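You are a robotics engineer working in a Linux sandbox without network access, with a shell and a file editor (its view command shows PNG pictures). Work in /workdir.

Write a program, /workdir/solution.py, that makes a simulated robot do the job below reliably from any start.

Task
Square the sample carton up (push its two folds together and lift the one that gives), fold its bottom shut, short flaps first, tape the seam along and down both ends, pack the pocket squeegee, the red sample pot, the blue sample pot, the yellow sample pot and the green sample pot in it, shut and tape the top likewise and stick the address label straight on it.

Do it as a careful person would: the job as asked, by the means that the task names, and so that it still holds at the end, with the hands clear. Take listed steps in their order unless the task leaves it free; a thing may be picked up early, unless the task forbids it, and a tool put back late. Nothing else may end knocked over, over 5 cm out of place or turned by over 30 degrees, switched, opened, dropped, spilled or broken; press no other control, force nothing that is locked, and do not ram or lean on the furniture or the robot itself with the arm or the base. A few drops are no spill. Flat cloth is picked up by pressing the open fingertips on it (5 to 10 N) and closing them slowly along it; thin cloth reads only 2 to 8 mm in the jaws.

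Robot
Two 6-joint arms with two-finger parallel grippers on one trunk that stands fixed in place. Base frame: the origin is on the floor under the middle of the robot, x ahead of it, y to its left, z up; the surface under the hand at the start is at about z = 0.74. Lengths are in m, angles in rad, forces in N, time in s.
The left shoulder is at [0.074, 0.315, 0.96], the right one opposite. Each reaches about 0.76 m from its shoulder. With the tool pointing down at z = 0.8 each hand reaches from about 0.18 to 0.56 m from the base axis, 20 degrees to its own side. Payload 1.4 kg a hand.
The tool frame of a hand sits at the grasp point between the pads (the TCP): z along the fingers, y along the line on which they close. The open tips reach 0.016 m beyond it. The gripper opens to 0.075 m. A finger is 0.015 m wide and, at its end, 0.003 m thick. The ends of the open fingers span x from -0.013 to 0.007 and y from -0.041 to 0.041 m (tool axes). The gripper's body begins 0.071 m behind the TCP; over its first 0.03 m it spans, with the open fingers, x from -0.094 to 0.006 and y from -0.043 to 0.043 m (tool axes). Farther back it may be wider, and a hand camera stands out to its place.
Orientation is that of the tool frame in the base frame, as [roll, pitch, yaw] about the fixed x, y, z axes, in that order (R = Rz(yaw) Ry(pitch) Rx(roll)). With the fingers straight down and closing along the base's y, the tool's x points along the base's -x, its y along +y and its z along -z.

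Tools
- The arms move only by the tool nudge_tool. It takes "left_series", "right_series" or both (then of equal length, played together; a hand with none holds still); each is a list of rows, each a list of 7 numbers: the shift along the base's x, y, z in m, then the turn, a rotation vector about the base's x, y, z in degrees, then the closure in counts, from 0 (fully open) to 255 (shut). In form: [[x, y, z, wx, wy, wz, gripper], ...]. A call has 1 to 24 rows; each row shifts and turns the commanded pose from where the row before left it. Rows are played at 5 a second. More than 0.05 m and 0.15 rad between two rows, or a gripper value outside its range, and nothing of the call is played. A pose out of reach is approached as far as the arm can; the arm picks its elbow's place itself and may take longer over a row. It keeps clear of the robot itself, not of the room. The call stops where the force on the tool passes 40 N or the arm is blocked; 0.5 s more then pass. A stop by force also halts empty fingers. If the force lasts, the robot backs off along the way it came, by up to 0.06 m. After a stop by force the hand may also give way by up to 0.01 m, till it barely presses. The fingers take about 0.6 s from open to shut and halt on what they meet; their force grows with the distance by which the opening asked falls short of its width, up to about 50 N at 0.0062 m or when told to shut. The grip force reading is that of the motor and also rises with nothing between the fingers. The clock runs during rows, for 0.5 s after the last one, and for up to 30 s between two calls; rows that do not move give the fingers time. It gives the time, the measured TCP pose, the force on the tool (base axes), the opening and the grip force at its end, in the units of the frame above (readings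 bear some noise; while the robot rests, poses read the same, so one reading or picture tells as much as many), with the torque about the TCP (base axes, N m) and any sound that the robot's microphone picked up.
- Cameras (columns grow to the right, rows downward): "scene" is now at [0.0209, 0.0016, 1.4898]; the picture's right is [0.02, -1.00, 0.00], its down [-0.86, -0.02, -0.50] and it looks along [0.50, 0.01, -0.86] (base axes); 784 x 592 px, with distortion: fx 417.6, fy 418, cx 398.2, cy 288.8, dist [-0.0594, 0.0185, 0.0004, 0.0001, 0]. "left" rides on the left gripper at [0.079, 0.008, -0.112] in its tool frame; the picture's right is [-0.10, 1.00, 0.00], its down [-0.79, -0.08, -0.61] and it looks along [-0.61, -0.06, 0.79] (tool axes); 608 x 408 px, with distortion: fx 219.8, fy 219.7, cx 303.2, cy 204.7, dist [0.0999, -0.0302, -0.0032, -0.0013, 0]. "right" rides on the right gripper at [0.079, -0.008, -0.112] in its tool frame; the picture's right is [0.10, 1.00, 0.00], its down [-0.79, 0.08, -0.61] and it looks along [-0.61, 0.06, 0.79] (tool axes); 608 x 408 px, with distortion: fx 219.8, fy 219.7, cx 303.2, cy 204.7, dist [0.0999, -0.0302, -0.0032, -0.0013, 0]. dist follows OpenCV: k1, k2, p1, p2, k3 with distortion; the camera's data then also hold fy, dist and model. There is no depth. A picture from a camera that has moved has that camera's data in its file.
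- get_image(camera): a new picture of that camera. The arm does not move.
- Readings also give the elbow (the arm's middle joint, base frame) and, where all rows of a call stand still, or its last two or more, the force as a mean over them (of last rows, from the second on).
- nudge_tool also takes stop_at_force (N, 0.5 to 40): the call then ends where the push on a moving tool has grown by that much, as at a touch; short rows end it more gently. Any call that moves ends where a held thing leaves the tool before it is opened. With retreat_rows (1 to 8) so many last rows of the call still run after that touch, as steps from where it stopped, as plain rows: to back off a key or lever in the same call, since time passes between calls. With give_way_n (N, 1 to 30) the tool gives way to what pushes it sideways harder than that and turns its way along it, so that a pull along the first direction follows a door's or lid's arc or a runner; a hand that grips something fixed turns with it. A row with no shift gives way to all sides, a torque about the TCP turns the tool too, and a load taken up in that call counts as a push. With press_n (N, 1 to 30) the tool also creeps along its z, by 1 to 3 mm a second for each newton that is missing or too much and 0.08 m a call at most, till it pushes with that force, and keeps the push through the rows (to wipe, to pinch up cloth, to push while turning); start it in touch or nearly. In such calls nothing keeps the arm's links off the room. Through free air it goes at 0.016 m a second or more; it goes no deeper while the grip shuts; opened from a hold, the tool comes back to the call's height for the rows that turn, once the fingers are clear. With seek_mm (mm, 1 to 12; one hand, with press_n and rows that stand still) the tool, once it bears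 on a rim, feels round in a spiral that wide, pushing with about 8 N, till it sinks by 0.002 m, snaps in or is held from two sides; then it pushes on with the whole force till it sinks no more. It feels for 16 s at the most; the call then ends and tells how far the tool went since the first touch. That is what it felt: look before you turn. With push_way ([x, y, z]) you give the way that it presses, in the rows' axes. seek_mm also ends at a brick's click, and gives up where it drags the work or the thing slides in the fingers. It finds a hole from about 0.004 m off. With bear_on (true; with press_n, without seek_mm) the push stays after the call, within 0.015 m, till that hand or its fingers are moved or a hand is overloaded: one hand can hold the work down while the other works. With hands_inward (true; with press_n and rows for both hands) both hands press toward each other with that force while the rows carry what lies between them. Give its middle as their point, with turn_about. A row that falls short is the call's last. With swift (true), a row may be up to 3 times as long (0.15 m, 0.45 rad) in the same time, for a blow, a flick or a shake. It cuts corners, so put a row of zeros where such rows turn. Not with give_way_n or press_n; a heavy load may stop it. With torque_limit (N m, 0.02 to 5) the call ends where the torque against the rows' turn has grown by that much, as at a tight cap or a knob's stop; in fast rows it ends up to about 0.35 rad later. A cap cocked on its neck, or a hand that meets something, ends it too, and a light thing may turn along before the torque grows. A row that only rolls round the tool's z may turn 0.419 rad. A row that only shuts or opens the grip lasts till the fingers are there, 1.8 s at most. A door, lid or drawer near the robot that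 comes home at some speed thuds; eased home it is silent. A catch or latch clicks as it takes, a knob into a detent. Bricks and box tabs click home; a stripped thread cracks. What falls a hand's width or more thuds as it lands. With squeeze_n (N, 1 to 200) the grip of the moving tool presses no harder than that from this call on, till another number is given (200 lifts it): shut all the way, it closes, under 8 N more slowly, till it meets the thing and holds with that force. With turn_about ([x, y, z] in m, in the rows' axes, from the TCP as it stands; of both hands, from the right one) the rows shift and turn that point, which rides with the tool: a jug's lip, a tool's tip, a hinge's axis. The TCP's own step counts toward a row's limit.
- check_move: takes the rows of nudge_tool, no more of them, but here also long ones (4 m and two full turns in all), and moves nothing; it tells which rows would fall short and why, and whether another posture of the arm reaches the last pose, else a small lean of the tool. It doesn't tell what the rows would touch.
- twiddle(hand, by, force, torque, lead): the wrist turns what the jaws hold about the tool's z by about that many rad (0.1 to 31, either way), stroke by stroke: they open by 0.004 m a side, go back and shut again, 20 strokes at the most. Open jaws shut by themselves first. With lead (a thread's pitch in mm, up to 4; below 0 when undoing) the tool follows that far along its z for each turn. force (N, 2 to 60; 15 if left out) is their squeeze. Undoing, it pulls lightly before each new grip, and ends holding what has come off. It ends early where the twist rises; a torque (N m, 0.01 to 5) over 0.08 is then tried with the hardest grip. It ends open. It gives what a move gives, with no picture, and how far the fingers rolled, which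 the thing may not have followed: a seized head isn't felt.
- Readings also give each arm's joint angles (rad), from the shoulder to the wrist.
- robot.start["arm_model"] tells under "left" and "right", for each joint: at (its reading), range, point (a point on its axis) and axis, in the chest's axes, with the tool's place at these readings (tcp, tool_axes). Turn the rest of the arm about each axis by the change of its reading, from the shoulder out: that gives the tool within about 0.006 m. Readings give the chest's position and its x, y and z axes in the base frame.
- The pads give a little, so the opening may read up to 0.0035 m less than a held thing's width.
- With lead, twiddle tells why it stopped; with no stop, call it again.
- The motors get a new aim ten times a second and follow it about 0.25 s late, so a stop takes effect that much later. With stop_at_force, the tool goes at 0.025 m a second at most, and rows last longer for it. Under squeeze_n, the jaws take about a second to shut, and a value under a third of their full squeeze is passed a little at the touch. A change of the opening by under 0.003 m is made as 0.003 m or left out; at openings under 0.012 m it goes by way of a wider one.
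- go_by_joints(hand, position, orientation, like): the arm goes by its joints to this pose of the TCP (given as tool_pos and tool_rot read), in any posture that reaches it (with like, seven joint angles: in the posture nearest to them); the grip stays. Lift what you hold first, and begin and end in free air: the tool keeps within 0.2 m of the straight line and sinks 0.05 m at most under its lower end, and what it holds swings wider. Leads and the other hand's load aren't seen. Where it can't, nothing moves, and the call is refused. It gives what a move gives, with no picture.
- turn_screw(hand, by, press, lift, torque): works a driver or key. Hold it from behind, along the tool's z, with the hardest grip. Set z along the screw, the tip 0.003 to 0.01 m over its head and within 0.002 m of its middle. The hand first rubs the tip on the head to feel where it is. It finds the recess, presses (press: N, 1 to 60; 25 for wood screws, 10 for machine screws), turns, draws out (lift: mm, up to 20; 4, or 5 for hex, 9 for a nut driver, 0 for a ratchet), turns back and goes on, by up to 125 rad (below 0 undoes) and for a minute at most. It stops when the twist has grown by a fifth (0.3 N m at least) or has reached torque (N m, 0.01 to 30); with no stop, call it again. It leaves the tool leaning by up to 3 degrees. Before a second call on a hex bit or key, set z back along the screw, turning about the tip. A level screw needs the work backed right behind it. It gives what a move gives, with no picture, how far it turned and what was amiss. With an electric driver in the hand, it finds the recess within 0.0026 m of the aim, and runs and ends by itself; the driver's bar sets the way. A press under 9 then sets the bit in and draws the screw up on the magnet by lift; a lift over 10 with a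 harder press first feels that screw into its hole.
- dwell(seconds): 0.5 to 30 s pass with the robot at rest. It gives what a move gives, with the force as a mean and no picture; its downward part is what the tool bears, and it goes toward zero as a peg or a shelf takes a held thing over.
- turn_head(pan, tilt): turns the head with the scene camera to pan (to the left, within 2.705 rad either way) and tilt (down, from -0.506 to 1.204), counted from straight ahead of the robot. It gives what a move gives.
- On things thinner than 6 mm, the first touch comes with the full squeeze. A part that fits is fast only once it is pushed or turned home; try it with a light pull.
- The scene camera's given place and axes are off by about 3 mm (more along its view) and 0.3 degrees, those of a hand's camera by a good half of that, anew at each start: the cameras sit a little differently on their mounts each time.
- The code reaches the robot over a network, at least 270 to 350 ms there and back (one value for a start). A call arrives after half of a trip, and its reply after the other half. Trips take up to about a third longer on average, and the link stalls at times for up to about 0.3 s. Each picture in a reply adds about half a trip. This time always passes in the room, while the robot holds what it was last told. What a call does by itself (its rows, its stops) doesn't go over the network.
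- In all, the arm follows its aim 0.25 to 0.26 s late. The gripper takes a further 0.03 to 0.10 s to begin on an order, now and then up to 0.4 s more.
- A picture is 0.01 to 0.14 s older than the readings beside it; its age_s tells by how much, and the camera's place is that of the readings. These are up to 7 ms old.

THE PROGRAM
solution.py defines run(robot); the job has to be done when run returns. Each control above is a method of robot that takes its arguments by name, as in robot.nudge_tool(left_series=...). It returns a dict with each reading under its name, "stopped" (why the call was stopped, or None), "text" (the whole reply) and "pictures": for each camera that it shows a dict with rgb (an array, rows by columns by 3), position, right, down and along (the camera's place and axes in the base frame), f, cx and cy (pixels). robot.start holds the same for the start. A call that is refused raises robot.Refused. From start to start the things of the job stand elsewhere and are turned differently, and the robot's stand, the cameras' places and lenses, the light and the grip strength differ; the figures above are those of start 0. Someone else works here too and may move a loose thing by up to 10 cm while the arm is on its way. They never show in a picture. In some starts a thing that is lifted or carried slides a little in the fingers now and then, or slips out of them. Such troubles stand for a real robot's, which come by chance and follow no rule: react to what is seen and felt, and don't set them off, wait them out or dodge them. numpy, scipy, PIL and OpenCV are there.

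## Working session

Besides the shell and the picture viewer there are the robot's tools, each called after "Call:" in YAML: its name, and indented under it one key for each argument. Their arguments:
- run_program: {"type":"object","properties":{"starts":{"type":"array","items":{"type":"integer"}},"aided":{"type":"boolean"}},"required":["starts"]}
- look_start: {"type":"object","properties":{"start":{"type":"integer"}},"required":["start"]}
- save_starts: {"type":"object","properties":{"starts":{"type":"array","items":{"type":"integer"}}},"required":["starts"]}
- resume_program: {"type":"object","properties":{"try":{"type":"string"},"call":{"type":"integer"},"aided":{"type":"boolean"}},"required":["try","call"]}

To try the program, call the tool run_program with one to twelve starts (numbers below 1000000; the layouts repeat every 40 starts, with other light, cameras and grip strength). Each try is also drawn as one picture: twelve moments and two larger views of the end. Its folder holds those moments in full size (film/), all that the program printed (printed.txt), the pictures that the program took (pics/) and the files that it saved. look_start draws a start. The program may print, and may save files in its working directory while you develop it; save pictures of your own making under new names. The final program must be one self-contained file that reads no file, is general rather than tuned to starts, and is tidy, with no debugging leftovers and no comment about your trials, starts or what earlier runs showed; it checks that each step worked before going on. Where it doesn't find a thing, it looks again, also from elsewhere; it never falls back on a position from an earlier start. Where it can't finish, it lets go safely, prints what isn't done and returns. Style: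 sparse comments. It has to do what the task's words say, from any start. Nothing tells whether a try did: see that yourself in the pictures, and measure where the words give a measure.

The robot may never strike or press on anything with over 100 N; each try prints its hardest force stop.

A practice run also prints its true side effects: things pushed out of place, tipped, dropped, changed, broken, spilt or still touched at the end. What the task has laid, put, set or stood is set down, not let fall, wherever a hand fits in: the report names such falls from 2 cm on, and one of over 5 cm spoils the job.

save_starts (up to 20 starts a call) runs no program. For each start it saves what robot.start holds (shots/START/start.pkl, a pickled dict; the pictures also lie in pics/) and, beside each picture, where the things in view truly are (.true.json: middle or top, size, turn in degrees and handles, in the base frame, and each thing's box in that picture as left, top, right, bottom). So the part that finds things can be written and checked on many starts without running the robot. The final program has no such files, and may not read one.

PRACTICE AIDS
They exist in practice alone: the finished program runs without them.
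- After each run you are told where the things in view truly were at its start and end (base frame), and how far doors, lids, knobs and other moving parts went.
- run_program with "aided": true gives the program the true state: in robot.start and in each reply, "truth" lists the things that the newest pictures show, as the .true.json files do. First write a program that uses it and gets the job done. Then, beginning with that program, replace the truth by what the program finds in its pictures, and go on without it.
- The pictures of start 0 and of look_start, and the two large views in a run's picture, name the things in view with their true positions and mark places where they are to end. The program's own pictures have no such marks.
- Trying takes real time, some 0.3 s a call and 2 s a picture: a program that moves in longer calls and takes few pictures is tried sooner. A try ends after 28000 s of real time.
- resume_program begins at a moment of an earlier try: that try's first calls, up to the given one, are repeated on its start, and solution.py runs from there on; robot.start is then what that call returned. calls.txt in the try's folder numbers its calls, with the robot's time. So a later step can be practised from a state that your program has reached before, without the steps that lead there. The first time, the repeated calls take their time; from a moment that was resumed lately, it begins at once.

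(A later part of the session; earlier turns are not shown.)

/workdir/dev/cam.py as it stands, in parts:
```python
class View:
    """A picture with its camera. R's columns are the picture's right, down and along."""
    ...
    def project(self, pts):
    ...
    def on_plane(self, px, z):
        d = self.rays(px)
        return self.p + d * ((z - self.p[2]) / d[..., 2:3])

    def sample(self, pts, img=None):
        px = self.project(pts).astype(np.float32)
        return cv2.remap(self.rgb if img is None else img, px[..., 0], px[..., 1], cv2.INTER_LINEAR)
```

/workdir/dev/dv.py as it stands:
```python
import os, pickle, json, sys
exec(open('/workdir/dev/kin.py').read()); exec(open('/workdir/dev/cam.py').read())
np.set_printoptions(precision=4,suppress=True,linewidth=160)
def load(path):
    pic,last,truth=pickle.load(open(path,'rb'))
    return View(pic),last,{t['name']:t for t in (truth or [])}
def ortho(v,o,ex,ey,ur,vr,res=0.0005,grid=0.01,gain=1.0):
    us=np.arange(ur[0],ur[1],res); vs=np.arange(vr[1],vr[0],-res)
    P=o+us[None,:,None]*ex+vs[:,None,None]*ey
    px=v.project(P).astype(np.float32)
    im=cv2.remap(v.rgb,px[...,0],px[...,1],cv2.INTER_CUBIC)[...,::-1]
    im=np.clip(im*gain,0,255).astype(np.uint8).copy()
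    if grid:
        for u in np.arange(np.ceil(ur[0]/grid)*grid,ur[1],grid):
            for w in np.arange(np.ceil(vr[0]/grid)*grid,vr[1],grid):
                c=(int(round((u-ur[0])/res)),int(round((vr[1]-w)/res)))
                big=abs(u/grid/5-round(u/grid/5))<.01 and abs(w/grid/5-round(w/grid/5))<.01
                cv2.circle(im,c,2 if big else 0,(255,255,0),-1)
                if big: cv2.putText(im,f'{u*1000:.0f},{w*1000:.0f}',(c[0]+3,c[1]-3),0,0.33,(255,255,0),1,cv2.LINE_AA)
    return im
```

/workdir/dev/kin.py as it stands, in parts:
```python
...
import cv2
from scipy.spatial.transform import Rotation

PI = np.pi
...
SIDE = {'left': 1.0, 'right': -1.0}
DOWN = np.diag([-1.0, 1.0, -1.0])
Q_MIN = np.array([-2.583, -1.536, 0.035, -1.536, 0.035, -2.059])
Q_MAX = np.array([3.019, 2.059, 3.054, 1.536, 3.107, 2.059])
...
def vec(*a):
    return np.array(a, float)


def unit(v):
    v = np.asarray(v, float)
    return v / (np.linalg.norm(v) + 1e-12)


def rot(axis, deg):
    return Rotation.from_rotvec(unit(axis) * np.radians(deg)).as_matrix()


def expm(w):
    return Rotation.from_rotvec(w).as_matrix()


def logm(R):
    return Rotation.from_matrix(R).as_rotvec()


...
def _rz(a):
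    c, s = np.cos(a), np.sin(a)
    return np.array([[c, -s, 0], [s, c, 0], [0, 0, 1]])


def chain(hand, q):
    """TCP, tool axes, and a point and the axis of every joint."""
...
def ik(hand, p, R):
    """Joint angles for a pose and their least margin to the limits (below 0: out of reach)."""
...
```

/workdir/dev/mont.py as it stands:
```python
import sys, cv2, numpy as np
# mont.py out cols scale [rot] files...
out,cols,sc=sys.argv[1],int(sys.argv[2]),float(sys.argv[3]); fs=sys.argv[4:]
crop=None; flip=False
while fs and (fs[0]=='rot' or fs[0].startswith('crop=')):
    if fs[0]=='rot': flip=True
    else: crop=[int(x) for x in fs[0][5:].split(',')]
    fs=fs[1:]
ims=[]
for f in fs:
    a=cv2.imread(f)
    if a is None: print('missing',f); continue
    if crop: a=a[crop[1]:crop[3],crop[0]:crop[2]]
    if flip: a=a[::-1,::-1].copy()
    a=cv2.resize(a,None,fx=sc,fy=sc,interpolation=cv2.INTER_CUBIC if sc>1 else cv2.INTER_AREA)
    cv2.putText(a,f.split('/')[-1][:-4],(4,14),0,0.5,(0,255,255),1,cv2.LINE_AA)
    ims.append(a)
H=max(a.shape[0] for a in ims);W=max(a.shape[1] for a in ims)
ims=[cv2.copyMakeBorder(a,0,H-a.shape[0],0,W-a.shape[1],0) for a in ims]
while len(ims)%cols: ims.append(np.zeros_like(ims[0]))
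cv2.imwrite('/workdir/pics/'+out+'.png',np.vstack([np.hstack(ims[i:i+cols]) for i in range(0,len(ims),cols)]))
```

```bash
cd /workdir/dev; cat > cal2.py <<'E'
from dv import *
from scipy.optimize import least_squares
D=pickle.load(open('cal1.pkl','rb'))
def grav(h,q):
    p,R,P,A=chain(h,q)
    ms=[(1,1.47,(P[1]+P[2])/2),(2,0.98,(P[2]+P[3])/2+0),(3,0.47,(P[3]+P[4])/2),(4,0.4,P[4]),(5,0.7,P[4]+R@vec(0.005,0,0.07))]
    return np.array([sum(A[j]@np.cross(c-P[j],vec(0,0,-9.81*m)) for i,m,c in ms if i>=j) for j in range(6)])
for mode in ('base','base+rot','base+rot+g','base+rot+lin'):
  print(mode)
  for st in (1,5,16):
    for h in SIDE:
        rows=[v for k,v in D.items() if k[:2]==(st,h) and np.linalg.norm(v[3]-v[1])<0.03 and v[5]>0.9*v[6]]
        Q=[ik(h,r[1],r[2])[0] for r in rows]; G=[grav(h,q) for q in Q]; qm=np.mean(Q,0); gm=np.mean(G,0)
        def res(x):
            o=[]
            for q,g,(_,p,R,pt,Rt,*_) in zip(Q,G,rows):
                dq=x[:6].copy()
                if '+g' in mode: dq+=x[12:18]*(g-gm)
                if 'lin' in mode: dq+=x[12:18]*(q-qm)
                pm,Rm,_,_=chain(h,q+dq)
                pm=pm+Rm@x[6:9]; Rm=Rm@expm(x[9:12])
                pm=pm+x[18:21]
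                if 'rot' in mode:
                    c=vec(.06,.3*SIDE[h],.92); B=expm(x[21:24]); pm=c+B@(pm-c); Rm=B@Rm
                o+=[(pm-pt)/0.001,logm(Rm@Rt.T)/0.004]
            w=(0.0015,0.003)
            return np.r_[np.concatenate(o),x[:6]/0.04,x[6:9]/w[0],x[9:12]/w[1],x[12:18]/0.02,x[18:21]/0.02,x[21:]/0.02]
        r=least_squares(res,np.zeros(24),loss='soft_l1'); e=r.fun[:6*len(rows)].reshape(-1,6)
        print(st,h[0],'dq',np.degrees(r.x[:6]).round(1),'m',(r.x[6:9]*1000).round(1),np.degrees(r.x[9:12]).round(1),'c',np.degrees(r.x[12:18]).round(1) if mode.count('+')>1 else '','b',(r.x[18:21]*1000).round(),np.degrees(r.x[21:]).round(1),'rms',e[:,:3].std(0).round(1),np.degrees(e[:,3:].std(0)*0.004).round(2))
E
python3 cal2.py
```

```text
base
1 l dq [-0.4 -0.2 -0.3 -1.4 -1.  -1.1] m [-3.7 -1.   0.7] [-0.5  0.2  0. ] c  b [-7.  0. -5.] [0. 0. 0.] rms [1.2 1.4 1.1] [0.26 0.27 0.17]
1 r dq [-0.3  0.3 -0.7 -1.2  0.3 -0.1] m [-1.  -0.2 -1.1] [ 0.2 -0.6  0. ] c  b [-13.   3.  -1.] [0. 0. 0.] rms [1.1 1.4 1.6] [0.32 0.21 0.19]
5 l dq [-0.4 -0.1  0.9  3.   0.1  0.8] m [-0.8 -1.3  3.2] [-0.2 -0.1  0. ] c  b [13. -0. -1.] [0. 0. 0.] rms [1.4 1.7 1.5] [0.23 0.3  0.15]
5 r dq [-0.6  0.2  0.7 -4.6 -3.5 -0.5] m [-0.5 -0.9  0.2] [-0.1  0.1  0. ] c  b [-17.  -5.   7.] [0. 0. 0.] rms [1.2 2.5 0.9] [0.29 0.16 0.12]
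16 l dq [-0.7  0.1  1.2  1.6  0.6 -0.2] m [-1.9  1.7  0.8] [-0.2 -0.  -0. ] c  b [ 6. -6. -1.] [0. 0. 0.] rms [0.9 1.2 1.5] [0.2  0.25 0.18]
16 r dq [-0.1 -0.3  0.3  1.3 -1.  -0.4] m [-0.3  1.6 -0.7] [-0.2 -0.1 -0. ] c  b [ 6. -0. -1.] [0. 0. 0.] rms [1.  1.8 0.7] [0.27 0.12 0.15]
base+rot
1 l dq [-0.2 -0.1 -0.4 -1.2 -1.3 -0.9] m [-3.6 -0.2  1.1] [-0.4  0.2  0. ] c  b [-6.  1. -5.] [ 0.3 -0.4  0.1] rms [1.2 1.3 0.8] [0.23 0.29 0.16]
1 r dq [-0.1  0.8 -0.1 -1.8 -0.1  0.5] m [-0.6 -0.5 -1.8] [-0. -0.  0.] c  b [-10.   2.  -2.] [-0.3 -1.4 -0. ] rms [0.7 1.2 0.4] [0.11 0.16 0.11]
5 l dq [-0.2  0.5  1.2  2.8 -0.4  1.2] m [-1.2 -1.3  4.3] [-0.2 -0.   0. ] c  b [14.  2.  0.] [ 0.1 -1.   0. ] rms [1.4 1.5 1.1] [0.17 0.28 0.14]
5 r dq [-0.5 -0.3  0.7 -4.6 -3.7 -0.4] m [-0.4 -1.   0. ] [-0.2  0.1  0. ] c  b [-16.  -6.   7.] [-0.4  0.3 -0.1] rms [1.2 2.3 0.9] [0.27 0.13 0.13]
16 l dq [-0.4  0.3  0.8  1.9 -0.1  0.2] m [-1.9  2.1  2.2] [-0.1  0.1 -0. ] c  b [ 8. -3. -2.] [ 0.6 -0.8  0.1] rms [0.7 0.8 0.6] [0.12 0.25 0.11]
16 r dq [-0.1 -0.6  0.3  1.4 -1.2 -0.3] m [-0.1  1.4 -1.2] [-0.2 -0.1 -0. ] c  b [ 7. -1. -1.] [-0.4  0.2 -0. ] rms [1.1 1.6 0.6] [0.25 0.13 0.14]
base+rot+g
1 l dq [-0.2  0.2 -0.3 -1.4 -1.2 -0.9] m [-3.4 -0.4  2.4] [-0.4  0.2  0. ] c [-0.   0.   0.1  0.4  0.7  0. ] b [-6.  1. -3.] [ 0.1 -0.7  0.1] rms [1.2 1.3 0.8] [0.2  0.25 0.16]
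1 r dq [-0.1  0.8  0.1 -1.8 -0.   0.5] m [-0.5 -0.4 -1.4] [-0.1 -0.   0. ] c [0.  0.  0.1 0.2 0.5 0. ] b [-10.   2.  -2.] [-0.2 -1.6 -0. ] rms [0.7 1.2 0.4] [0.12 0.15 0.09]
5 l dq [-0.2 -0.   1.3  3.2 -0.4  1.2] m [-1.2 -1.2  3.1] [-0.1 -0.   0. ] c [-0.  -0.  -1.2  0.9  0.3  0.1] b [17.  0. -3.] [ 0. -1.  0.] rms [1.4 1.4 0.8] [0.18 0.32 0.13]
5 r dq [-0.4 -0.7  0.9 -4.4 -3.6 -0.4] m [-0.2 -1.2 -0.2] [-0.2  0.1  0. ] c [-0.   0.  -0.4  0.6  0.  -0. ] b [-15.  -5.   6.] [-0.4  0.3 -0.1] rms [1.1 2.2 0.7] [0.26 0.17 0.13]
16 l dq [-0.4  0.3  1.   1.9 -0.1  0.2] m [-1.8  2.1  2.7] [-0.1  0.1 -0. ] c [-0.   0.  -0.2  0.3  0.6  0.2] b [ 8. -3. -2.] [ 0.4 -1.   0.1] rms [0.7 0.8 0.5] [0.1  0.23 0.12]
16 r dq [-0.1 -0.5  0.7  1.2 -1.1 -0.3] m [ 0.2  1.4 -0.6] [-0.2 -0.1 -0. ] c [ 0.   0.  -0.   0.5  0.7 -0. ] b [ 8. -1.  0.] [-0.2 -0.2 -0. ] rms [1.  1.6 0.6] [0.22 0.11 0.14]
base+rot+lin
1 l dq [-0.3  0.2 -0.4 -1.  -1.1 -0.9] m [-3.9 -0.6  1.2] [-0.3  0.1  0. ] c [-0.2 -0.2 -0.6 -0.9 -0.5  0. ] b [-6.  0. -6.] [-0.1 -0.8  0.1] rms [1.3 1.3 0.7] [0.19 0.26 0.15]
1 r dq [-0.1  0.9 -0.1 -1.6 -0.1  0.5] m [-0.5 -0.4 -1.5] [-0.1 -0.   0. ] c [-0.   0.1 -0.1 -0.3 -0.3  0. ] b [-9.  2. -3.] [-0.1 -1.6 -0. ] rms [0.7 1.1 0.4] [0.11 0.15 0.09]
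5 l dq [-0.2  0.8  1.1  3.2 -0.2  1.1] m [-0.9 -1.4  1.4] [-0.1  0.   0. ] c [-0.7 -0.3 -0.7 -0.6 -0.7 -0. ] b [16. -0. -5.] [-0.5 -1.3  0. ] rms [1.2 1.3 1.1] [0.14 0.28 0.16]
5 r dq [-0.4 -0.2  0.4 -4.  -3.6 -0.4] m [-0.3 -1.  -0.2] [-0.2  0.1  0. ] c [-0.4  0.2 -0.2 -0.4 -0.4 -0. ] b [-15.  -6.   4.] [-0.2 -0.  -0.1] rms [1.  2.2 0.8] [0.25 0.18 0.14]
16 l dq [-0.4  0.7  0.7  2.1 -0.   0.2] m [-2.2  1.9  1.3] [-0.1  0.  -0. ] c [-0.4 -0.2 -0.3 -0.2 -0.5 -0. ] b [ 8. -4. -4.] [ 0.2 -1.1  0.1] rms [0.6 0.7 0.5] [0.1  0.23 0.11]
16 r dq [-0.  -0.3  0.2  1.6 -1.1 -0.3] m [ 0.   1.3 -0.7] [-0.2 -0.1 -0. ] c [-0.2  0.2  0.2 -0.2 -0.4  0. ] b [ 7. -1. -1.] [-0.2 -0.2 -0. ] rms [1.  1.6 0.5] [0.23 0.15 0.13]
```

View /workdir/runs/005_start16/film.png

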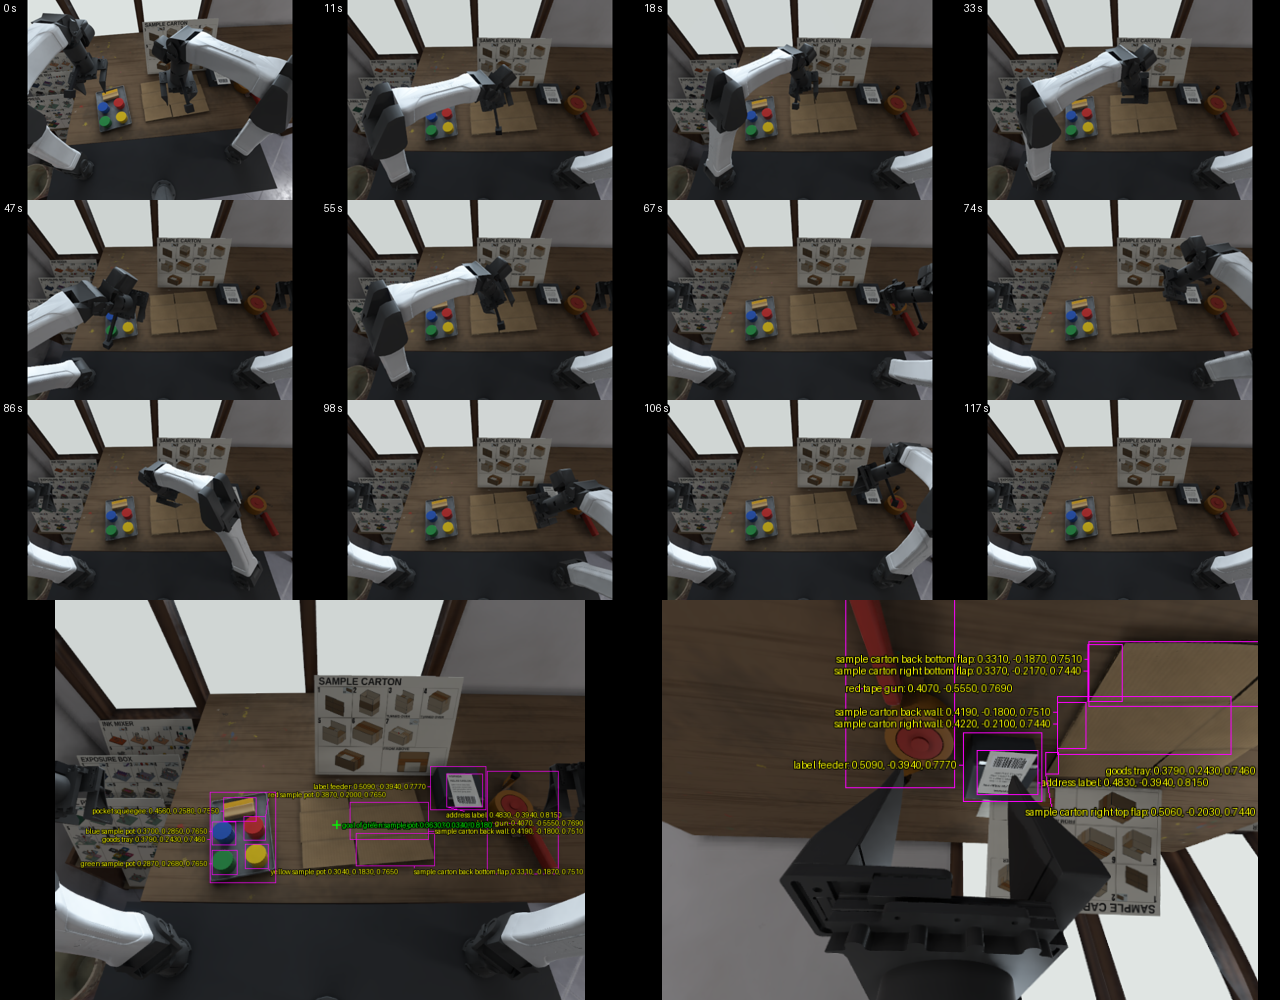

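```bash
cd /workdir/dev; ls -la --time-style=full-iso ../runs/005_start*/{solution.py,s0.png,film.png} | awk '{print $7,$9}'
cat > arms.py <<'E'


class Trouble(Exception):
    """A step that could not be done."""


def blend(a, b, t):
    return a[0] + t * (b[0] - a[0]), expm(t * logm(b[1] @ a[1].T)) @ a[1]


class Calibration:
    """How an arm truly stands: joint zeros, shift and turn of its foot, shift and turn of its camera."""
    SIGMA = np.r_[np.radians([0.6, 0.6, 1.0, 4.0, 3.0, 1.0]), [0.012] * 3, np.radians([0.4, 0.7, 0.3]),
                  [0.0017] * 3, np.radians([0.2] * 3)]

    def __init__(self, hand, x=None):
        self.hand = hand
        self.x = np.zeros(18) if x is None else x
        self.foot = vec(0.06, 0.3 * SIDE[hand], 0.92)
        self.tilt = expm(self.x[9:12])

    def true(self, p, R):
        p, R = chain(self.hand, ik(self.hand, p, R)[0] + self.x[:6])[:2]
        return self.foot + self.tilt @ (p - self.foot) + self.x[6:9], self.tilt @ R

    def joints(self, p, R):
        q, margin = ik(self.hand, self.foot + self.tilt.T @ (p - self.x[6:9] - self.foot), self.tilt.T @ R)
        q = q - self.x[:6]
        return q, min(np.min(q - Q_MIN), np.min(Q_MAX - q), 1.0 if margin > 0 else q[2] - 0.3)

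    def read(self, p, R):
        return chain(self.hand, self.joints(p, R)[0])[:2]

    def camera(self, reading, place, axes):
        p, R = self.true(*reading)
        to_true = R @ reading[1].T
        return p + to_true @ (place - reading[0]) + R @ self.x[12:15], R @ expm(self.x[15:18]) @ R.T @ to_true @ axes


class Body:
    """The two arms and the cameras, in true coordinates."""

    def __init__(self, robot):
        self.robot = robot
        self.last = robot.start
        self.cal = {h: Calibration(h) for h in SIDE}
        self.sent = {h: self.reading(h) for h in SIDE}
        self.trim = {h: (np.zeros(3), np.eye(3)) for h in SIDE}
        self.grip = {h: 0.0 for h in SIDE}
        self.head = np.zeros(6)

    def call(self, name, **args):
        reply = getattr(self.robot, name)(**args)
        if 'left_tool_pos' in reply:
            self.last = reply
        return reply

    def reading(self, h):
        return np.array(self.last[h + '_tool_pos']), Rotation.from_euler('xyz', self.last[h + '_tool_rot']).as_matrix()

    def pose(self, h):
        return self.cal[h].true(*self.reading(h))

    def aim(self, h):
        return self.cal[h].true(*self.sent[h])

    def width(self, h):
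        return self.last[h + '_gripper_width']

    def force(self, h):
        return np.array(self.last.get(h + '_mean force', self.last[h + '_force']))

    def margin(self, h, pose):
        return self.cal[h].joints(*pose)[1]

    def look(self, camera='scene'):
        view = View(self.call('get_image', camera=camera)['pictures'][camera])
        view.name = camera
        view.given = view.p, view.R
        view.hands = {h: (*self.pose(h), self.width(h)) for h in SIDE}
        if camera == 'scene':
            view.p, view.R = view.p + view.R @ self.head[:3], view.R @ expm(self.head[3:])
        else:
            view.reading = self.reading(camera)
            view.p, view.R = self.cal[camera].camera(view.reading, *view.given)
        return view

    def move(self, left=None, right=None, step=0.04, turn=0.12, rest=0, **options):
        """Takes each hand through its poses; lists of equal length are played in step."""
        ways = {h: w if isinstance(w, list) else [w] for h, w in (('left', left), ('right', right)) if w is not None}
        legs = max(len(w) for w in ways.values())
        ways = {h: [self.aim(h)] + w + [w[-1]] * (legs - len(w)) for h, w in ways.items()}
        stations = {h: [] for h in ways}
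        for i in range(legs):
            n = max(max(np.linalg.norm(w[i + 1][0] - w[i][0]) / step, np.linalg.norm(logm(w[i + 1][1] @ w[i][1].T)) / turn)
                    for w in ways.values())
            n = max(1, int(np.ceil(n - 1e-6)))
            for h, w in ways.items():
                stations[h] += [self.within_reach(h, blend(w[i], w[i + 1], (k + 1) / n)) for k in range(n)]
        for h in ways:
            stations[h] += [stations[h][-1]] * rest
        return self.play(stations, **options)

    def within_reach(self, h, pose):
        q = self.cal[h].joints(*pose)[0]
        return chain(h, np.clip(q, Q_MIN + vec(0.1, 0.1, 0.27, 0.1, 0.1, 0.1), Q_MAX - 0.1))[:2]

    def play(self, stations, **options):
        total = len(next(iter(stations.values())))
        size = int(np.ceil(total / np.ceil(total / 24)))
        for first in range(0, total, size):
            series = {}
            for h, way in stations.items():
                rows, (p, R) = [], self.sent[h]
                for p1, R1 in way[first:first + size]:
                    d, w = p1 - p, logm(R1 @ R.T)
                    cut = min(1.0, 0.049 / (np.linalg.norm(d) + 1e-9), 0.148 / (np.linalg.norm(w) + 1e-9))
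                    rows.append([round(float(v), 6) for v in (*(d * cut), *np.degrees(w * cut), self.grip[h])])
                    p, R = p + d * cut, expm(w * cut) @ R
                series[h + '_series'] = rows
                self.sent[h] = p, R
            reply = self.call('nudge_tool', **series, **options)
            if reply['stopped']:
                for h in stations:
                    self.sent[h] = self.reading(h)
                return False
        return True

    def settle(self, tries=2, within=0.0015, **goals):
        """Shifts the command until the readings meet the goal."""
        for _ in range(tries):
            fix = {}
            for h, (p, R) in goals.items():
                (p1, R1), (p0, R0) = self.pose(h), self.aim(h)
                if np.linalg.norm(p - p1) > within or np.linalg.norm(logm(R @ R1.T)) > 10 * within:
                    fix[h] = p0 + p - p1, R @ R1.T @ R0
            if not fix:
                return
            self.move(**fix)

    def jaws(self, rows=4, left=None, right=None, **options):
        """Sets the openings, in m."""
        hands = {h: w for h, w in (('left', left), ('right', right)) if w is not None}
        for h, w in hands.items():
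            self.grip[h] = float(np.clip(round(255 * (1 - w / 0.075)), 0, 255))
        return self.play({h: [self.sent[h]] * rows for h in hands}, **options)
E
cat > dbg.py <<'E'


import pickle, time, os, sys, traceback
np.set_printoptions(precision=4, suppress=True, linewidth=200)
LOG = open('log.txt', 'w')


def log(*a):
    print(*a, file=LOG, flush=True)


class Counted:
    def __init__(self, robot, n=0):
        self._r, self.n, self.start, self.Refused = robot, n, robot.start, robot.Refused
        self.truth = {t['name']: t for t in robot.start.get('truth') or []}
        self.fresh = []
        self.pics = 0

    def __getattr__(self, name):
        f = getattr(self._r, name)

        def g(**kw):
            r = f(**kw)
            self.n += 1
            if r.get('truth'):
                self.fresh = [t['name'] for t in r['truth']]
                self.truth.update({t['name']: t for t in r['truth']})
            if name != 'get_image':
                extra = [l for l in r['text'].split('\n') if not l.startswith(('time_s', 'left_', 'right_', 'chest', 'head pan', 'left joints', 'right joints'))]
                if r.get('stopped') or extra:
                    log(f'  #{self.n} {name}', r.get('stopped'), extra)
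            return r
        return g


_look = Body.look


def _dbg_look(self, camera='scene'):
    v = _look(self, camera)
    n = self.robot.n
    v.n = n
    v.truth = {k: self.robot.truth[k] for k in self.robot.fresh}
    os.makedirs('v', exist_ok=True)
    pickle.dump(v.__dict__, open(f'v/{n:04d}_{camera}.pkl', 'wb'))
    cv2.imwrite(f'v/{n:04d}_{camera}.jpg', v.rgb[..., ::-1] if camera == 'scene' else v.rgb[::-1, ::-1, ::-1], [1, 95])
    return v


Body.look = _dbg_look


def tell(b, tag='', hands=('left', 'right')):
    s = f'#{b.robot.n} t={b.last["time_s"]} {tag}'
    for h in hands:
        (p, R), (p0, R0) = b.pose(h), b.aim(h)
        s += f' | {h[0]} {(p * 1000).round()} lag {((p - p0) * 1000).round()} {np.degrees(logm(R @ R0.T)).round(1)} F {b.force(h).round()} w {b.width(h) * 1000:.1f}'
    log(s)


def angles(b):
    T = b.robot.truth
    log('   ', {k[14:]: T[k]['now'] for k in b.robot.fresh if 'now' in T[k]}, {k: (T[k]['centre'], T[k]['yaw'], T[k]['tilt']) for k in b.robot.fresh if k in ('sample carton', 'red tape gun')})


def keep(b, tag, **more):
    d = {k: v for k, v in b.__dict__.items() if k not in ('robot', 'cal')}
    d['last'] = {k: v for k, v in b.last.items() if k != 'pictures'}
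    pickle.dump((d, {h: c.x for h, c in b.cal.items()}, b.robot.n, b.robot.truth, more), open(f'state_{tag}.pkl', 'wb'))
    log(f'KEEP {tag} at call {b.robot.n} t={b.last["time_s"]}')


def restore(robot, run, tag):
    d, cal, n, truth, more = pickle.load(open(f'/workdir/runs/{run}/state_{tag}.pkl', 'rb'))
    b = Body.__new__(Body)
    b.__dict__.update(d)
    b.robot = Counted(robot, n)
    b.robot.truth = truth
    b.cal = {h: Calibration(h, x) for h, x in cal.items()}
    return b, more
E
python3 - <<'E'
from dv import *
exec(open('arms.py').read())
# platform geometry
v,l,T=load('../runs/004_start2/s0.pkl')
for z in (0.85,0.88,0.9): print(z,v.on_plane(np.array([[140,444],[660,447.]]),z))
print('poster',v.on_plane(np.array([[328,294],[494,285.]]),0.74))
E
python3 mont.py a 2 1.3 ../runs/005_start1/left2.png ../runs/005_start1/right1.png
```

```text
00:00:00.000000000 ../runs/005_start1/film.png
12:12:21.482313693 ../runs/005_start1/s0.png
12:12:17.220924601 ../runs/005_start1/solution.py
00:00:00.000000000 ../runs/005_start16/film.png
12:12:21.750313702 ../runs/005_start16/s0.png
12:12:16.623284236 ../runs/005_start16/solution.py
00:00:00.000000000 ../runs/005_start5/film.png
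12:12:23.222313756 ../runs/005_start5/s0.png
12:12:17.599248518 ../runs/005_start5/solution.py
0.85 [[ 0.1707  0.4316  0.85  ]
 [ 0.1659 -0.4357  0.85  ]]
0.88 [[ 0.1641  0.4115  0.88  ]
 [ 0.1595 -0.4154  0.88  ]]
0.9 [[ 0.1596  0.3982  0.9   ]
 [ 0.1552 -0.402   0.9   ]]
poster [[ 0.5522  0.172   0.74  ]
 [ 0.5795 -0.2392  0.74  ]]
```

View /workdir/pics/a.png

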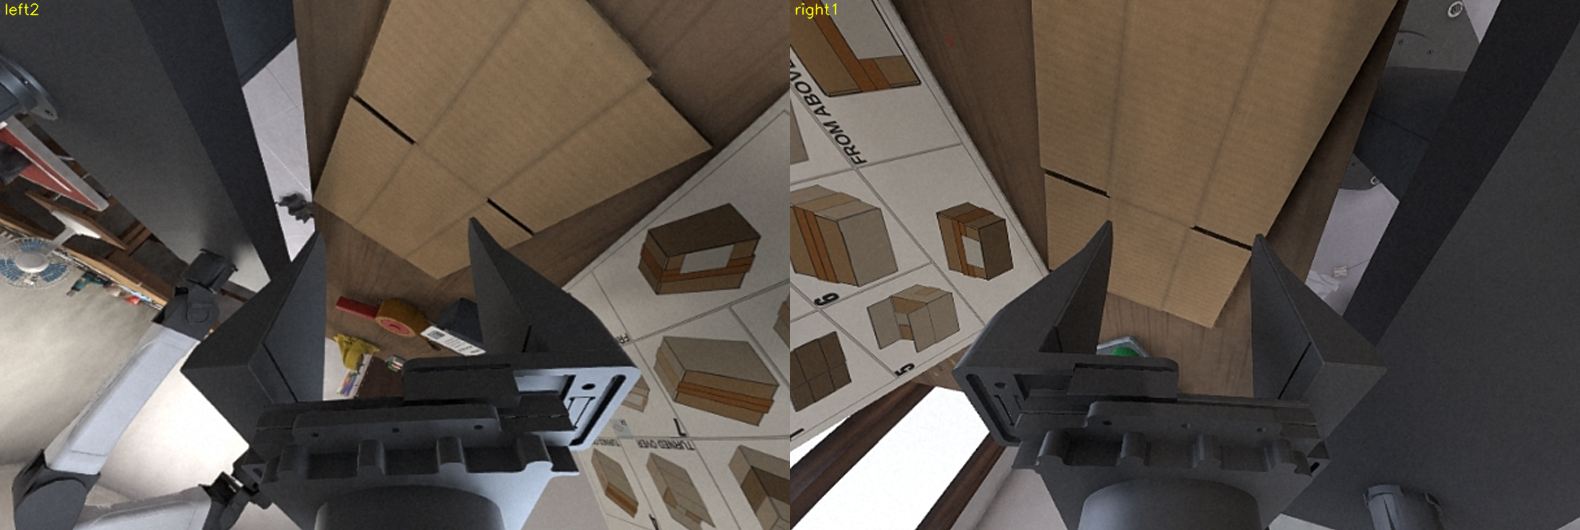

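```bash
cd /workdir/dev; sed -i 's/^from scipy.spatial.transform import Rotation/from scipy.ndimage import map_coordinates\nfrom scipy.optimize import least_squares\nfrom scipy.spatial.transform import Rotation/' kin.py
cat > see.py <<'E'


TABLE = 0.74
PARK = {h: (vec(0.27, 0.52 * SIDE[h], 0.99), rot(Z, 35 * SIDE[h]) @ rot(Y, -25) @ DOWN) for h in SIDE}


def box_corners(lo, hi):
    return np.array([[x, y, z] for x in (lo[0], hi[0]) for y in (lo[1], hi[1]) for z in (lo[2], hi[2])])


def hand_hulls(width):
    """Convex pieces that cover a hand, in tool axes."""
    w = width / 2
    hulls = [box_corners((-0.094, -0.05, -0.11), (0.008, 0.05, -0.069))]
    for s in (-1, 1):
        hulls.append(np.r_[box_corners((-0.013, s * w, 0.016), (0.007, s * (w + 0.004), 0.016)),
                           box_corners((-0.06, s * w, -0.085), (0.008, s * (w + 0.034), -0.06))])
    return hulls


def robot_mask(view, hands=None):
    """Where the robot may stand in front of the table."""
    mask = np.zeros((view.h, view.w), np.uint8)
    ball = box_corners((-1, -1, -1), (1, 1, 1)) * 0.6
    ball = np.r_[ball, np.eye(3), -np.eye(3)]
    solids = [box_corners((-0.1, -0.42, 0.85), (0.165, 0.42, 0.895))]
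    for h, (p, R, width) in view.hands.items():
        if hands is not None and h not in hands:
            continue
        solids += [p + c @ R.T for c in hand_hulls(width)]
        if h != view.name:
            P = chain(h, ik(h, p, R)[0])[2]
            links = [(P[0], P[1], 0.055), (P[1], P[2], 0.055), (P[2], P[3], 0.055), (P[3], P[4], 0.055),
                     (P[4], p + R @ vec(-0.044, 0, -0.1), 0.04),
                     (p + R @ vec(-0.02, 0, -0.13), p + R @ vec(0.085, 0, -0.122), 0.028)]
            solids += [np.r_[a + r * ball, b + r * ball] for a, b, r in links]
    for pts in solids:
        i, j = np.triu_indices(len(pts), 1)
        pts = np.concatenate([pts[i] + t * (pts[j] - pts[i]) for t in np.linspace(0, 1, 7)])
        c = (pts - view.p) @ view.R
        pts = pts[c[:, 2] > 0.45 * np.linalg.norm(c, axis=1)]
        if len(pts) > 2:
            cv2.fillConvexPoly(mask, cv2.convexHull(view.project(pts).astype(np.int32)), 1)
    mask = cv2.dilate(mask, np.ones((7, 7), np.uint8))
    mask[:3] = mask[-3:] = 1
    mask[:, :3] = mask[:, -3:] = 1
    return mask


def brightness(view):
    return cv2.GaussianBlur(np.log(view.rgb.astype(np.float32).mean(2) + 20), (0, 0), 0.8)


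def along_edges(edges, spacing):
    points, tangents = [], []
    for a, b in edges:
        n = max(2, int(np.linalg.norm(b - a) / spacing))
        points += [a + t * (b - a) for t in (np.arange(n) + 0.5) / n]
        tangents += [unit(b - a)] * n
    return np.array(points), np.array(tangents)


def flat_outline():
    """Outline of the flat carton about the middle of its lower long wall, anticlockwise."""
    a, b = 0.122, 0.126
    lines = [(-0.1, -a, 0.042, -a), (0.049, -b, 0.25, -b), (0.25, b, 0.049, b), (0.042, a, -0.1, a),
             (0.2505, -b, 0.2505, -0.055), (0.2545, -0.045, 0.2545, 0.045), (0.2505, 0.055, 0.2505, b),
             (-0.1005, a, -0.1005, 0.052), (-0.1045, 0.045, -0.1045, -0.045), (-0.1005, -0.052, -0.1005, -a)]

    def point(u, v):
        return vec(u, v, min(0.013, 0.0075 + (u + 0.105) * 0.035))
    return along_edges([(point(*l[:2]), point(*l[2:])) for l in lines], 0.008)


def on_table(x):
    return vec(x[0], x[1], TABLE), _rz(x[2])


def bright_edges(view, light, mask, points, inward, reach):
    """For each model point the strongest rise in brightness nearby, across its edge."""
    px = view.project(points)
    t = view.project(points + 0.002 * np.cross(inward, Z)) - px
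    normal = np.c_[-t[:, 1], t[:, 0]] / (np.linalg.norm(t, axis=1)[:, None] + 1e-9)
    normal *= np.sign((normal * (view.project(points + 0.002 * inward) - px)).sum(1))[:, None]
    s = np.arange(-reach, reach + 0.1, 0.25)
    line = px[:, None] + normal[:, None] * s[None, :, None]
    where = [line[..., 1], line[..., 0]]
    hidden = map_coordinates(mask, where, order=0, cval=1) > 0
    rise = np.gradient(map_coordinates(light, where, order=1, mode='nearest'), axis=1) * 4 * ~hidden
    k = rise.argmax(1)
    seen = ~hidden[:, len(s) // 2] & ((points - view.p) @ view.R[:, 2] > 0.03)
    return line[np.arange(len(px)), k], normal, seen & (rise.max(1) > 0.03) & (k > 0) & (k < len(s) - 1), seen


def find_flat(view):
    """Place and turn of the flat carton in a picture from the head, and how well it fits (0 to 1)."""
    points, tangents = flat_outline()
    inward = np.cross(Z, tangents)
    light, mask, cell = brightness(view), robot_mask(view), 0.003
    xs, ys = np.arange(-0.05, 0.95, cell), np.arange(-0.7, 0.7, cell)
    grid = np.stack([*np.meshgrid(xs, ys, indexing='ij'), np.full((len(xs), len(ys)), TABLE + 0.012)], -1)
    top = cv2.GaussianBlur(view.sample(grid, light), (0, 0), 1.0)
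    free = view.sample(grid, 1.0 - mask.astype(np.float32)) > 0.99
    gx, gy = [g * free for g in np.gradient(top)]
    i0, i1, j0, j1 = 85, 235, 120, 345
    best = (-1e9,)
    for yaw in np.radians(np.arange(-150, -29, 1.5)):
        R = _rz(yaw)
        score = np.zeros((i1 - i0, j1 - j0), np.float32)
        for (di, dj), n in zip(np.round((points[::2] @ R.T)[:, :2] / cell).astype(int).clip(-85, 95), inward[::2] @ R.T):
            part = np.s_[i0 + di:i1 + di, j0 + dj:j1 + dj]
            score += np.clip(gx[part] * n[0] + gy[part] * n[1], -0.02, 0.06)
        i, j = np.unravel_index(score.argmax(), score.shape)
        best = max(best, (score[i, j], xs[i0 + i], ys[j0 + j], yaw))
    x = np.array(best[1:])
    for reach in (4, 3, 2):
        o, R = on_table(x)
        target, normal, ok, seen = bright_edges(view, light, mask, o + points @ R.T, inward @ R.T, reach)

        def error(x):
            o, R = on_table(x)
            return ((view.project(o + points[ok] @ R.T) - target[ok]) * normal[ok]).sum(1)
        if ok.sum() < 20:
            return x, 0.0
        x = least_squares(error, x, loss='cauchy', f_scale=0.7).x
    return x, (abs(error(x)) < 1.5).sum() / len(points)


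def survey_poses(body, h, flat, count, seed):
    """Varied postures from which the hand's camera sees most of the flat carton."""
    o, R = on_table(flat)
    middle = o + R @ vec(0.075, 0, 0.01)
    rng, found = np.random.default_rng(seed), []
    for _ in range(3000):
        R = rot(Z, -SIDE[h] * rng.uniform(-20, 120)) @ rot(X, rng.uniform(-40, 40)) @ rot(Y, rng.uniform(-40, 25)) @ DOWN
        eye = middle - R @ unit(vec(-0.22, 0, 1)) * rng.uniform(0.29, 0.36)
        p = eye - R @ vec(0.079, 0, -0.112)
        q, margin = body.cal[h].joints(p, R)
        if margin > 0.25 and 0.88 < p[2] < 1.02 and eye[2] > 0.97 and 0.24 < p[0] < middle[0] + 0.04:
            found.append((q, (p, R)))
    chosen = [min(found, key=lambda f: np.linalg.norm(f[0][3:] - vec(1.0, PI / 2, 0)))]
    while len(chosen) < count:
        chosen.append(max(found, key=lambda f: min(np.linalg.norm(f[0] - c[0]) for c in chosen)))
    way = chosen[:1]
    rest = chosen[1:]
    while rest:
        way.append(rest.pop(int(np.argmin([np.linalg.norm(c[0] - way[-1][0]) for c in rest]))))
    return [pose for _, pose in way]


class Survey:
    """Fits both arms and the head's camera to pictures of the flat carton."""

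    def __init__(self, body, view, flat):
        self.body, self.shots = body, []
        self.points, tangents = flat_outline()
        self.inward = np.cross(Z, tangents)
        self.x = np.r_[flat, np.zeros(42)]
        self.sigma = np.r_[1.0, 1.0, 1.0, 0.003, 0.003, 0.005, np.radians([0.25] * 3), Calibration.SIGMA, Calibration.SIGMA]
        self.prior = self.x.copy()
        self.add(view)

    @staticmethod
    def part(h):
        return np.s_[9:27] if h == 'left' else np.s_[27:45]

    def place(self, view, x):
        if view.name == 'scene':
            p, R = view.given
            view.p, view.R = p + R @ x[3:6], R @ expm(x[6:9])
        else:
            view.p, view.R = Calibration(view.name, x[self.part(view.name)]).camera(view.reading, *view.given)

    def error(self, shot, x):
        view, target, normal, ok = shot
        self.place(view, x)
        o, R = on_table(x)
        return ((view.project(o + self.points[ok] @ R.T) - target[ok]) * normal[ok]).sum(1)

    def solve(self, shots, free, scale):
        def full(y):
            x = self.x.copy()
            x[free] = y
            return x

        def errors(y):
            x = full(y)
            e = np.concatenate([self.error(s, x) for s in shots]) / scale
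            return np.r_[0.5 * np.sign(e) * np.sqrt(np.log1p(e * e)), ((x - self.prior) / self.sigma)[free]]
        return full(least_squares(errors, self.x[free], x_scale=self.sigma[free].clip(0, 0.05), max_nfev=12).x)

    def match(self, view, light, mask, x, reach):
        self.place(view, x)
        o, R = on_table(x)
        *found, seen = bright_edges(view, light, mask, o + self.points @ R.T, self.inward @ R.T, reach)
        return (view, *found), seen.sum()

    def add(self, view):
        light, mask = brightness(view), robot_mask(view)
        if view.name == 'scene':
            self.shots.append(self.match(view, light, mask, self.x, 3)[0])
            return True
        known = [s for s in self.shots if s[0].name == view.name]
        free, before, best = self.part(view.name), self.x, (0.6, None, None)
        for reaches in ((8, 5, 3, 2), (28, 18, 12, 8, 5, 3, 2), (16, 12, 8, 5, 3, 2)):
            self.x = before
            for reach in reaches:
                shot, seen = self.match(view, light, mask, self.x, reach)
                self.x = self.solve(known + [shot], free, max(1.0, reach / 4))
            share = (abs(self.error(shot, self.x)) < 1.5).sum() / max(seen, 60)
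            if share > best[0]:
                best = share, self.x, shot
            if share > 0.9:
                break
        self.x = before
        if best[1] is None:
            return False
        self.x = best[1]
        self.shots.append(best[2])
        self.apply()
        return True

    def apply(self):
        for h in SIDE:
            self.body.cal[h] = Calibration(h, self.x[self.part(h)].copy())
        self.body.head = self.x[3:9].copy()

    def finish(self):
        self.x = self.solve(self.shots, np.s_[:], 1.0)
        self.apply()
        return self.x[:3].copy()


def swing(body, **goals):
    """Moves through free air, evenly in the joints."""
    ways = {}
    for h, goal in goals.items():
        q0, q1 = (body.cal[h].joints(*pose)[0] for pose in (body.aim(h), goal))
        ways[h] = q0, q1
    n = max(int(np.ceil(np.abs(q1 - q0).max() / 0.095)) for q0, q1 in ways.values()) + 1
    return body.move(**{h: [body.cal[h].true(*chain(h, q0 + (q1 - q0) * (k + 1) / n)[:2]) for k in range(n)]
                        for h, (q0, q1) in ways.items()}, step=0.049, turn=0.148)


def calibrate(body):
    swing(body, **PARK)
    body.call('turn_head', pan=-0.1, tilt=1.0)
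    view = body.look()
    flat, fit = find_flat(view)
    if fit < 0.5:
        raise Trouble('the flat carton was not found')
    survey = Survey(body, view, flat)
    for h in SIDE:
        good = 0
        for pose in survey_poses(body, h, flat, 6, 0):
            swing(body, **{h: pose})
            good += survey.add(body.look(h))
        swing(body, **{h: PARK[h]})
        if good < 3:
            raise Trouble(f'the {h} hand could not be checked against the carton')
    return survey.finish()
E
cat > dv.py <<'E'
import os, pickle, json, sys, glob, time
for _f in ('kin','cam','arms','see'): exec(open(f'/workdir/dev/{_f}.py').read())
np.set_printoptions(precision=4,suppress=True,linewidth=160)
def load(path):
    pic,last,truth=pickle.load(open(path,'rb'))
    return View(pic),last,{t['name']:t for t in (truth or [])}
def lv(run,n):
    f=glob.glob(f'/workdir/runs/{run}*/v/{n:04d}_*.pkl')[0]
    v=View.__new__(View); v.__dict__.update(pickle.load(open(f,'rb'))); return v
def start_view(s,cam='scene'):
    d=pickle.load(open(f'/workdir/shots/{s}/start.pkl','rb')); v=View(d['pictures'][cam]); v.name=cam; v.given=v.p,v.R
    v.hands={h:(np.array(d[h+'_tool_pos']),Rotation.from_euler('xyz',d[h+'_tool_rot']).as_matrix(),d[h+'_gripper_width']) for h in SIDE}
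    v.truth={t['name']:t for t in json.load(open(f'/workdir/shots/{s}/pics/000_{cam}.true.json'))['things']}
    return v
def ortho(v,o,ex,ey,ur,vr,res=0.0005,grid=0.01,gain=1.0):
    us=np.arange(ur[0],ur[1]-1e-9,res); vs=np.arange(vr[1],vr[0]+1e-9,-res)
    P=o+us[None,:,None]*ex+vs[:,None,None]*ey
    px=v.project(P).astype(np.float32)
    im=cv2.remap(v.rgb,px[...,0],px[...,1],cv2.INTER_CUBIC)[...,::-1]
    im=(255*(im/255.)**(1/gain)).astype(np.uint8).copy()
    if grid:
        for u in np.arange(np.ceil(ur[0]/grid)*grid,ur[1],grid):
            for w in np.arange(np.ceil(vr[0]/grid)*grid,vr[1],grid):
                c=(int(round((u-ur[0])/res)),int(round((vr[1]-w)/res)))
                big=abs(u/grid/5-round(u/grid/5))<.01 and abs(w/grid/5-round(w/grid/5))<.01
                cv2.circle(im,c,2 if big else 1 if grid/res>25 else 0,(255,255,0),-1)
                if big: cv2.putText(im,f'{u*1000:.0f},{w*1000:.0f}',(c[0]+3,c[1]-3),0,0.33,(255,255,0),1,cv2.LINE_AA)
    return im
def sheet(name,ims,cols):
    H=max(a.shape[0] for a in ims);W=max(a.shape[1] for a in ims)
    ims=[cv2.copyMakeBorder(a,0,H-a.shape[0],0,W-a.shape[1],0) for a in ims]
    while len(ims)%cols: ims.append(np.zeros_like(ims[0]))
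    cv2.imwrite('/workdir/pics/'+name+'.png',np.vstack([np.hstack(ims[i:i+cols]) for i in range(0,len(ims),cols)]))
E
cat > build.sh <<'E'
#!/bin/bash
# build.sh exp.py : development build
cd /workdir/dev; cat kin.py cam.py arms.py see.py $(cat parts.txt 2>/dev/null) dbg.py "$@" > ../solution.py; python3 -m py_compile ../solution.py
E
chmod +x build.sh
cat > e3.py <<'E'


def run(robot):
    b = Body(Counted(robot))
    t0 = time.process_time()
    flat = calibrate(b)
    log(flat, np.degrees(flat[2]), b.robot.truth['sample carton'], time.process_time() - t0)
    log('head', b.head[:3] * 1000, np.degrees(b.head[3:]))
    for h in SIDE:
        x = b.cal[h].x
        log(h, np.degrees(x[:6]).round(1), (x[6:9] * 1000).round(1), np.degrees(x[9:12]).round(1), (x[12:15] * 1000).round(1), np.degrees(x[15:]).round(1))
    keep(b, 'cal', flat=flat)
E
./build.sh e3.py; python3 - <<'E'
from dv import *
ims=[]
for s in range(0,40,3):
    v=start_view(s); t=time.time(); x,f=find_flat(v); c=v.truth.get('sample carton')
    if c: print(s,round(f,2),((x[:2]-c['centre'][:2])*1000).round(),round(np.degrees(x[2])-c['yaw'],1),round(time.time()-t,1),end=' | ')
for s,c in ((1,'scene'),(14,'right'),(2,'left'),(5,'right')):
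    v=start_view(s,c); m=robot_mask(v); im=v.rgb[...,::-1].copy()
    cv2.drawContours(im,cv2.findContours(m,cv2.RETR_LIST,1)[0],-1,(0,0,255),1); ims.append(cv2.resize(im,(608,408)))
sheet('a',ims,2)
E
```

```text
0 0.68 [ 4. -3.] -0.1 0.4 | 3 0.41 [3. 9.] -0.6 0.4 | 6 0.46 [-17. 223.] -29.5 0.4 | 9 0.38 [-66. 305.] 19.7 0.4 | 12 0.72 [-5.  2.] -0.1 0.4 | 15 0.54 [ 1. -3.] -0.0 0.4 | 18 1.0 [0. 3.] -0.8 0.4 | 21 0.98 [1. 6.] 0.6 0.4 | 24 0.73 [-1.  4.] 0.1 0.4 | 27 0.72 [4. 6.] -0.4 0.4 | 30 0.91 [-2. -4.] -0.2 0.4 | 33 0.38 [2. 5.] -0.3 0.4 | 36 0.6 [-5.  3.] 0.6 0.4 | 39 0.53 [-55. 442.] -28.1 0.4 | 
```

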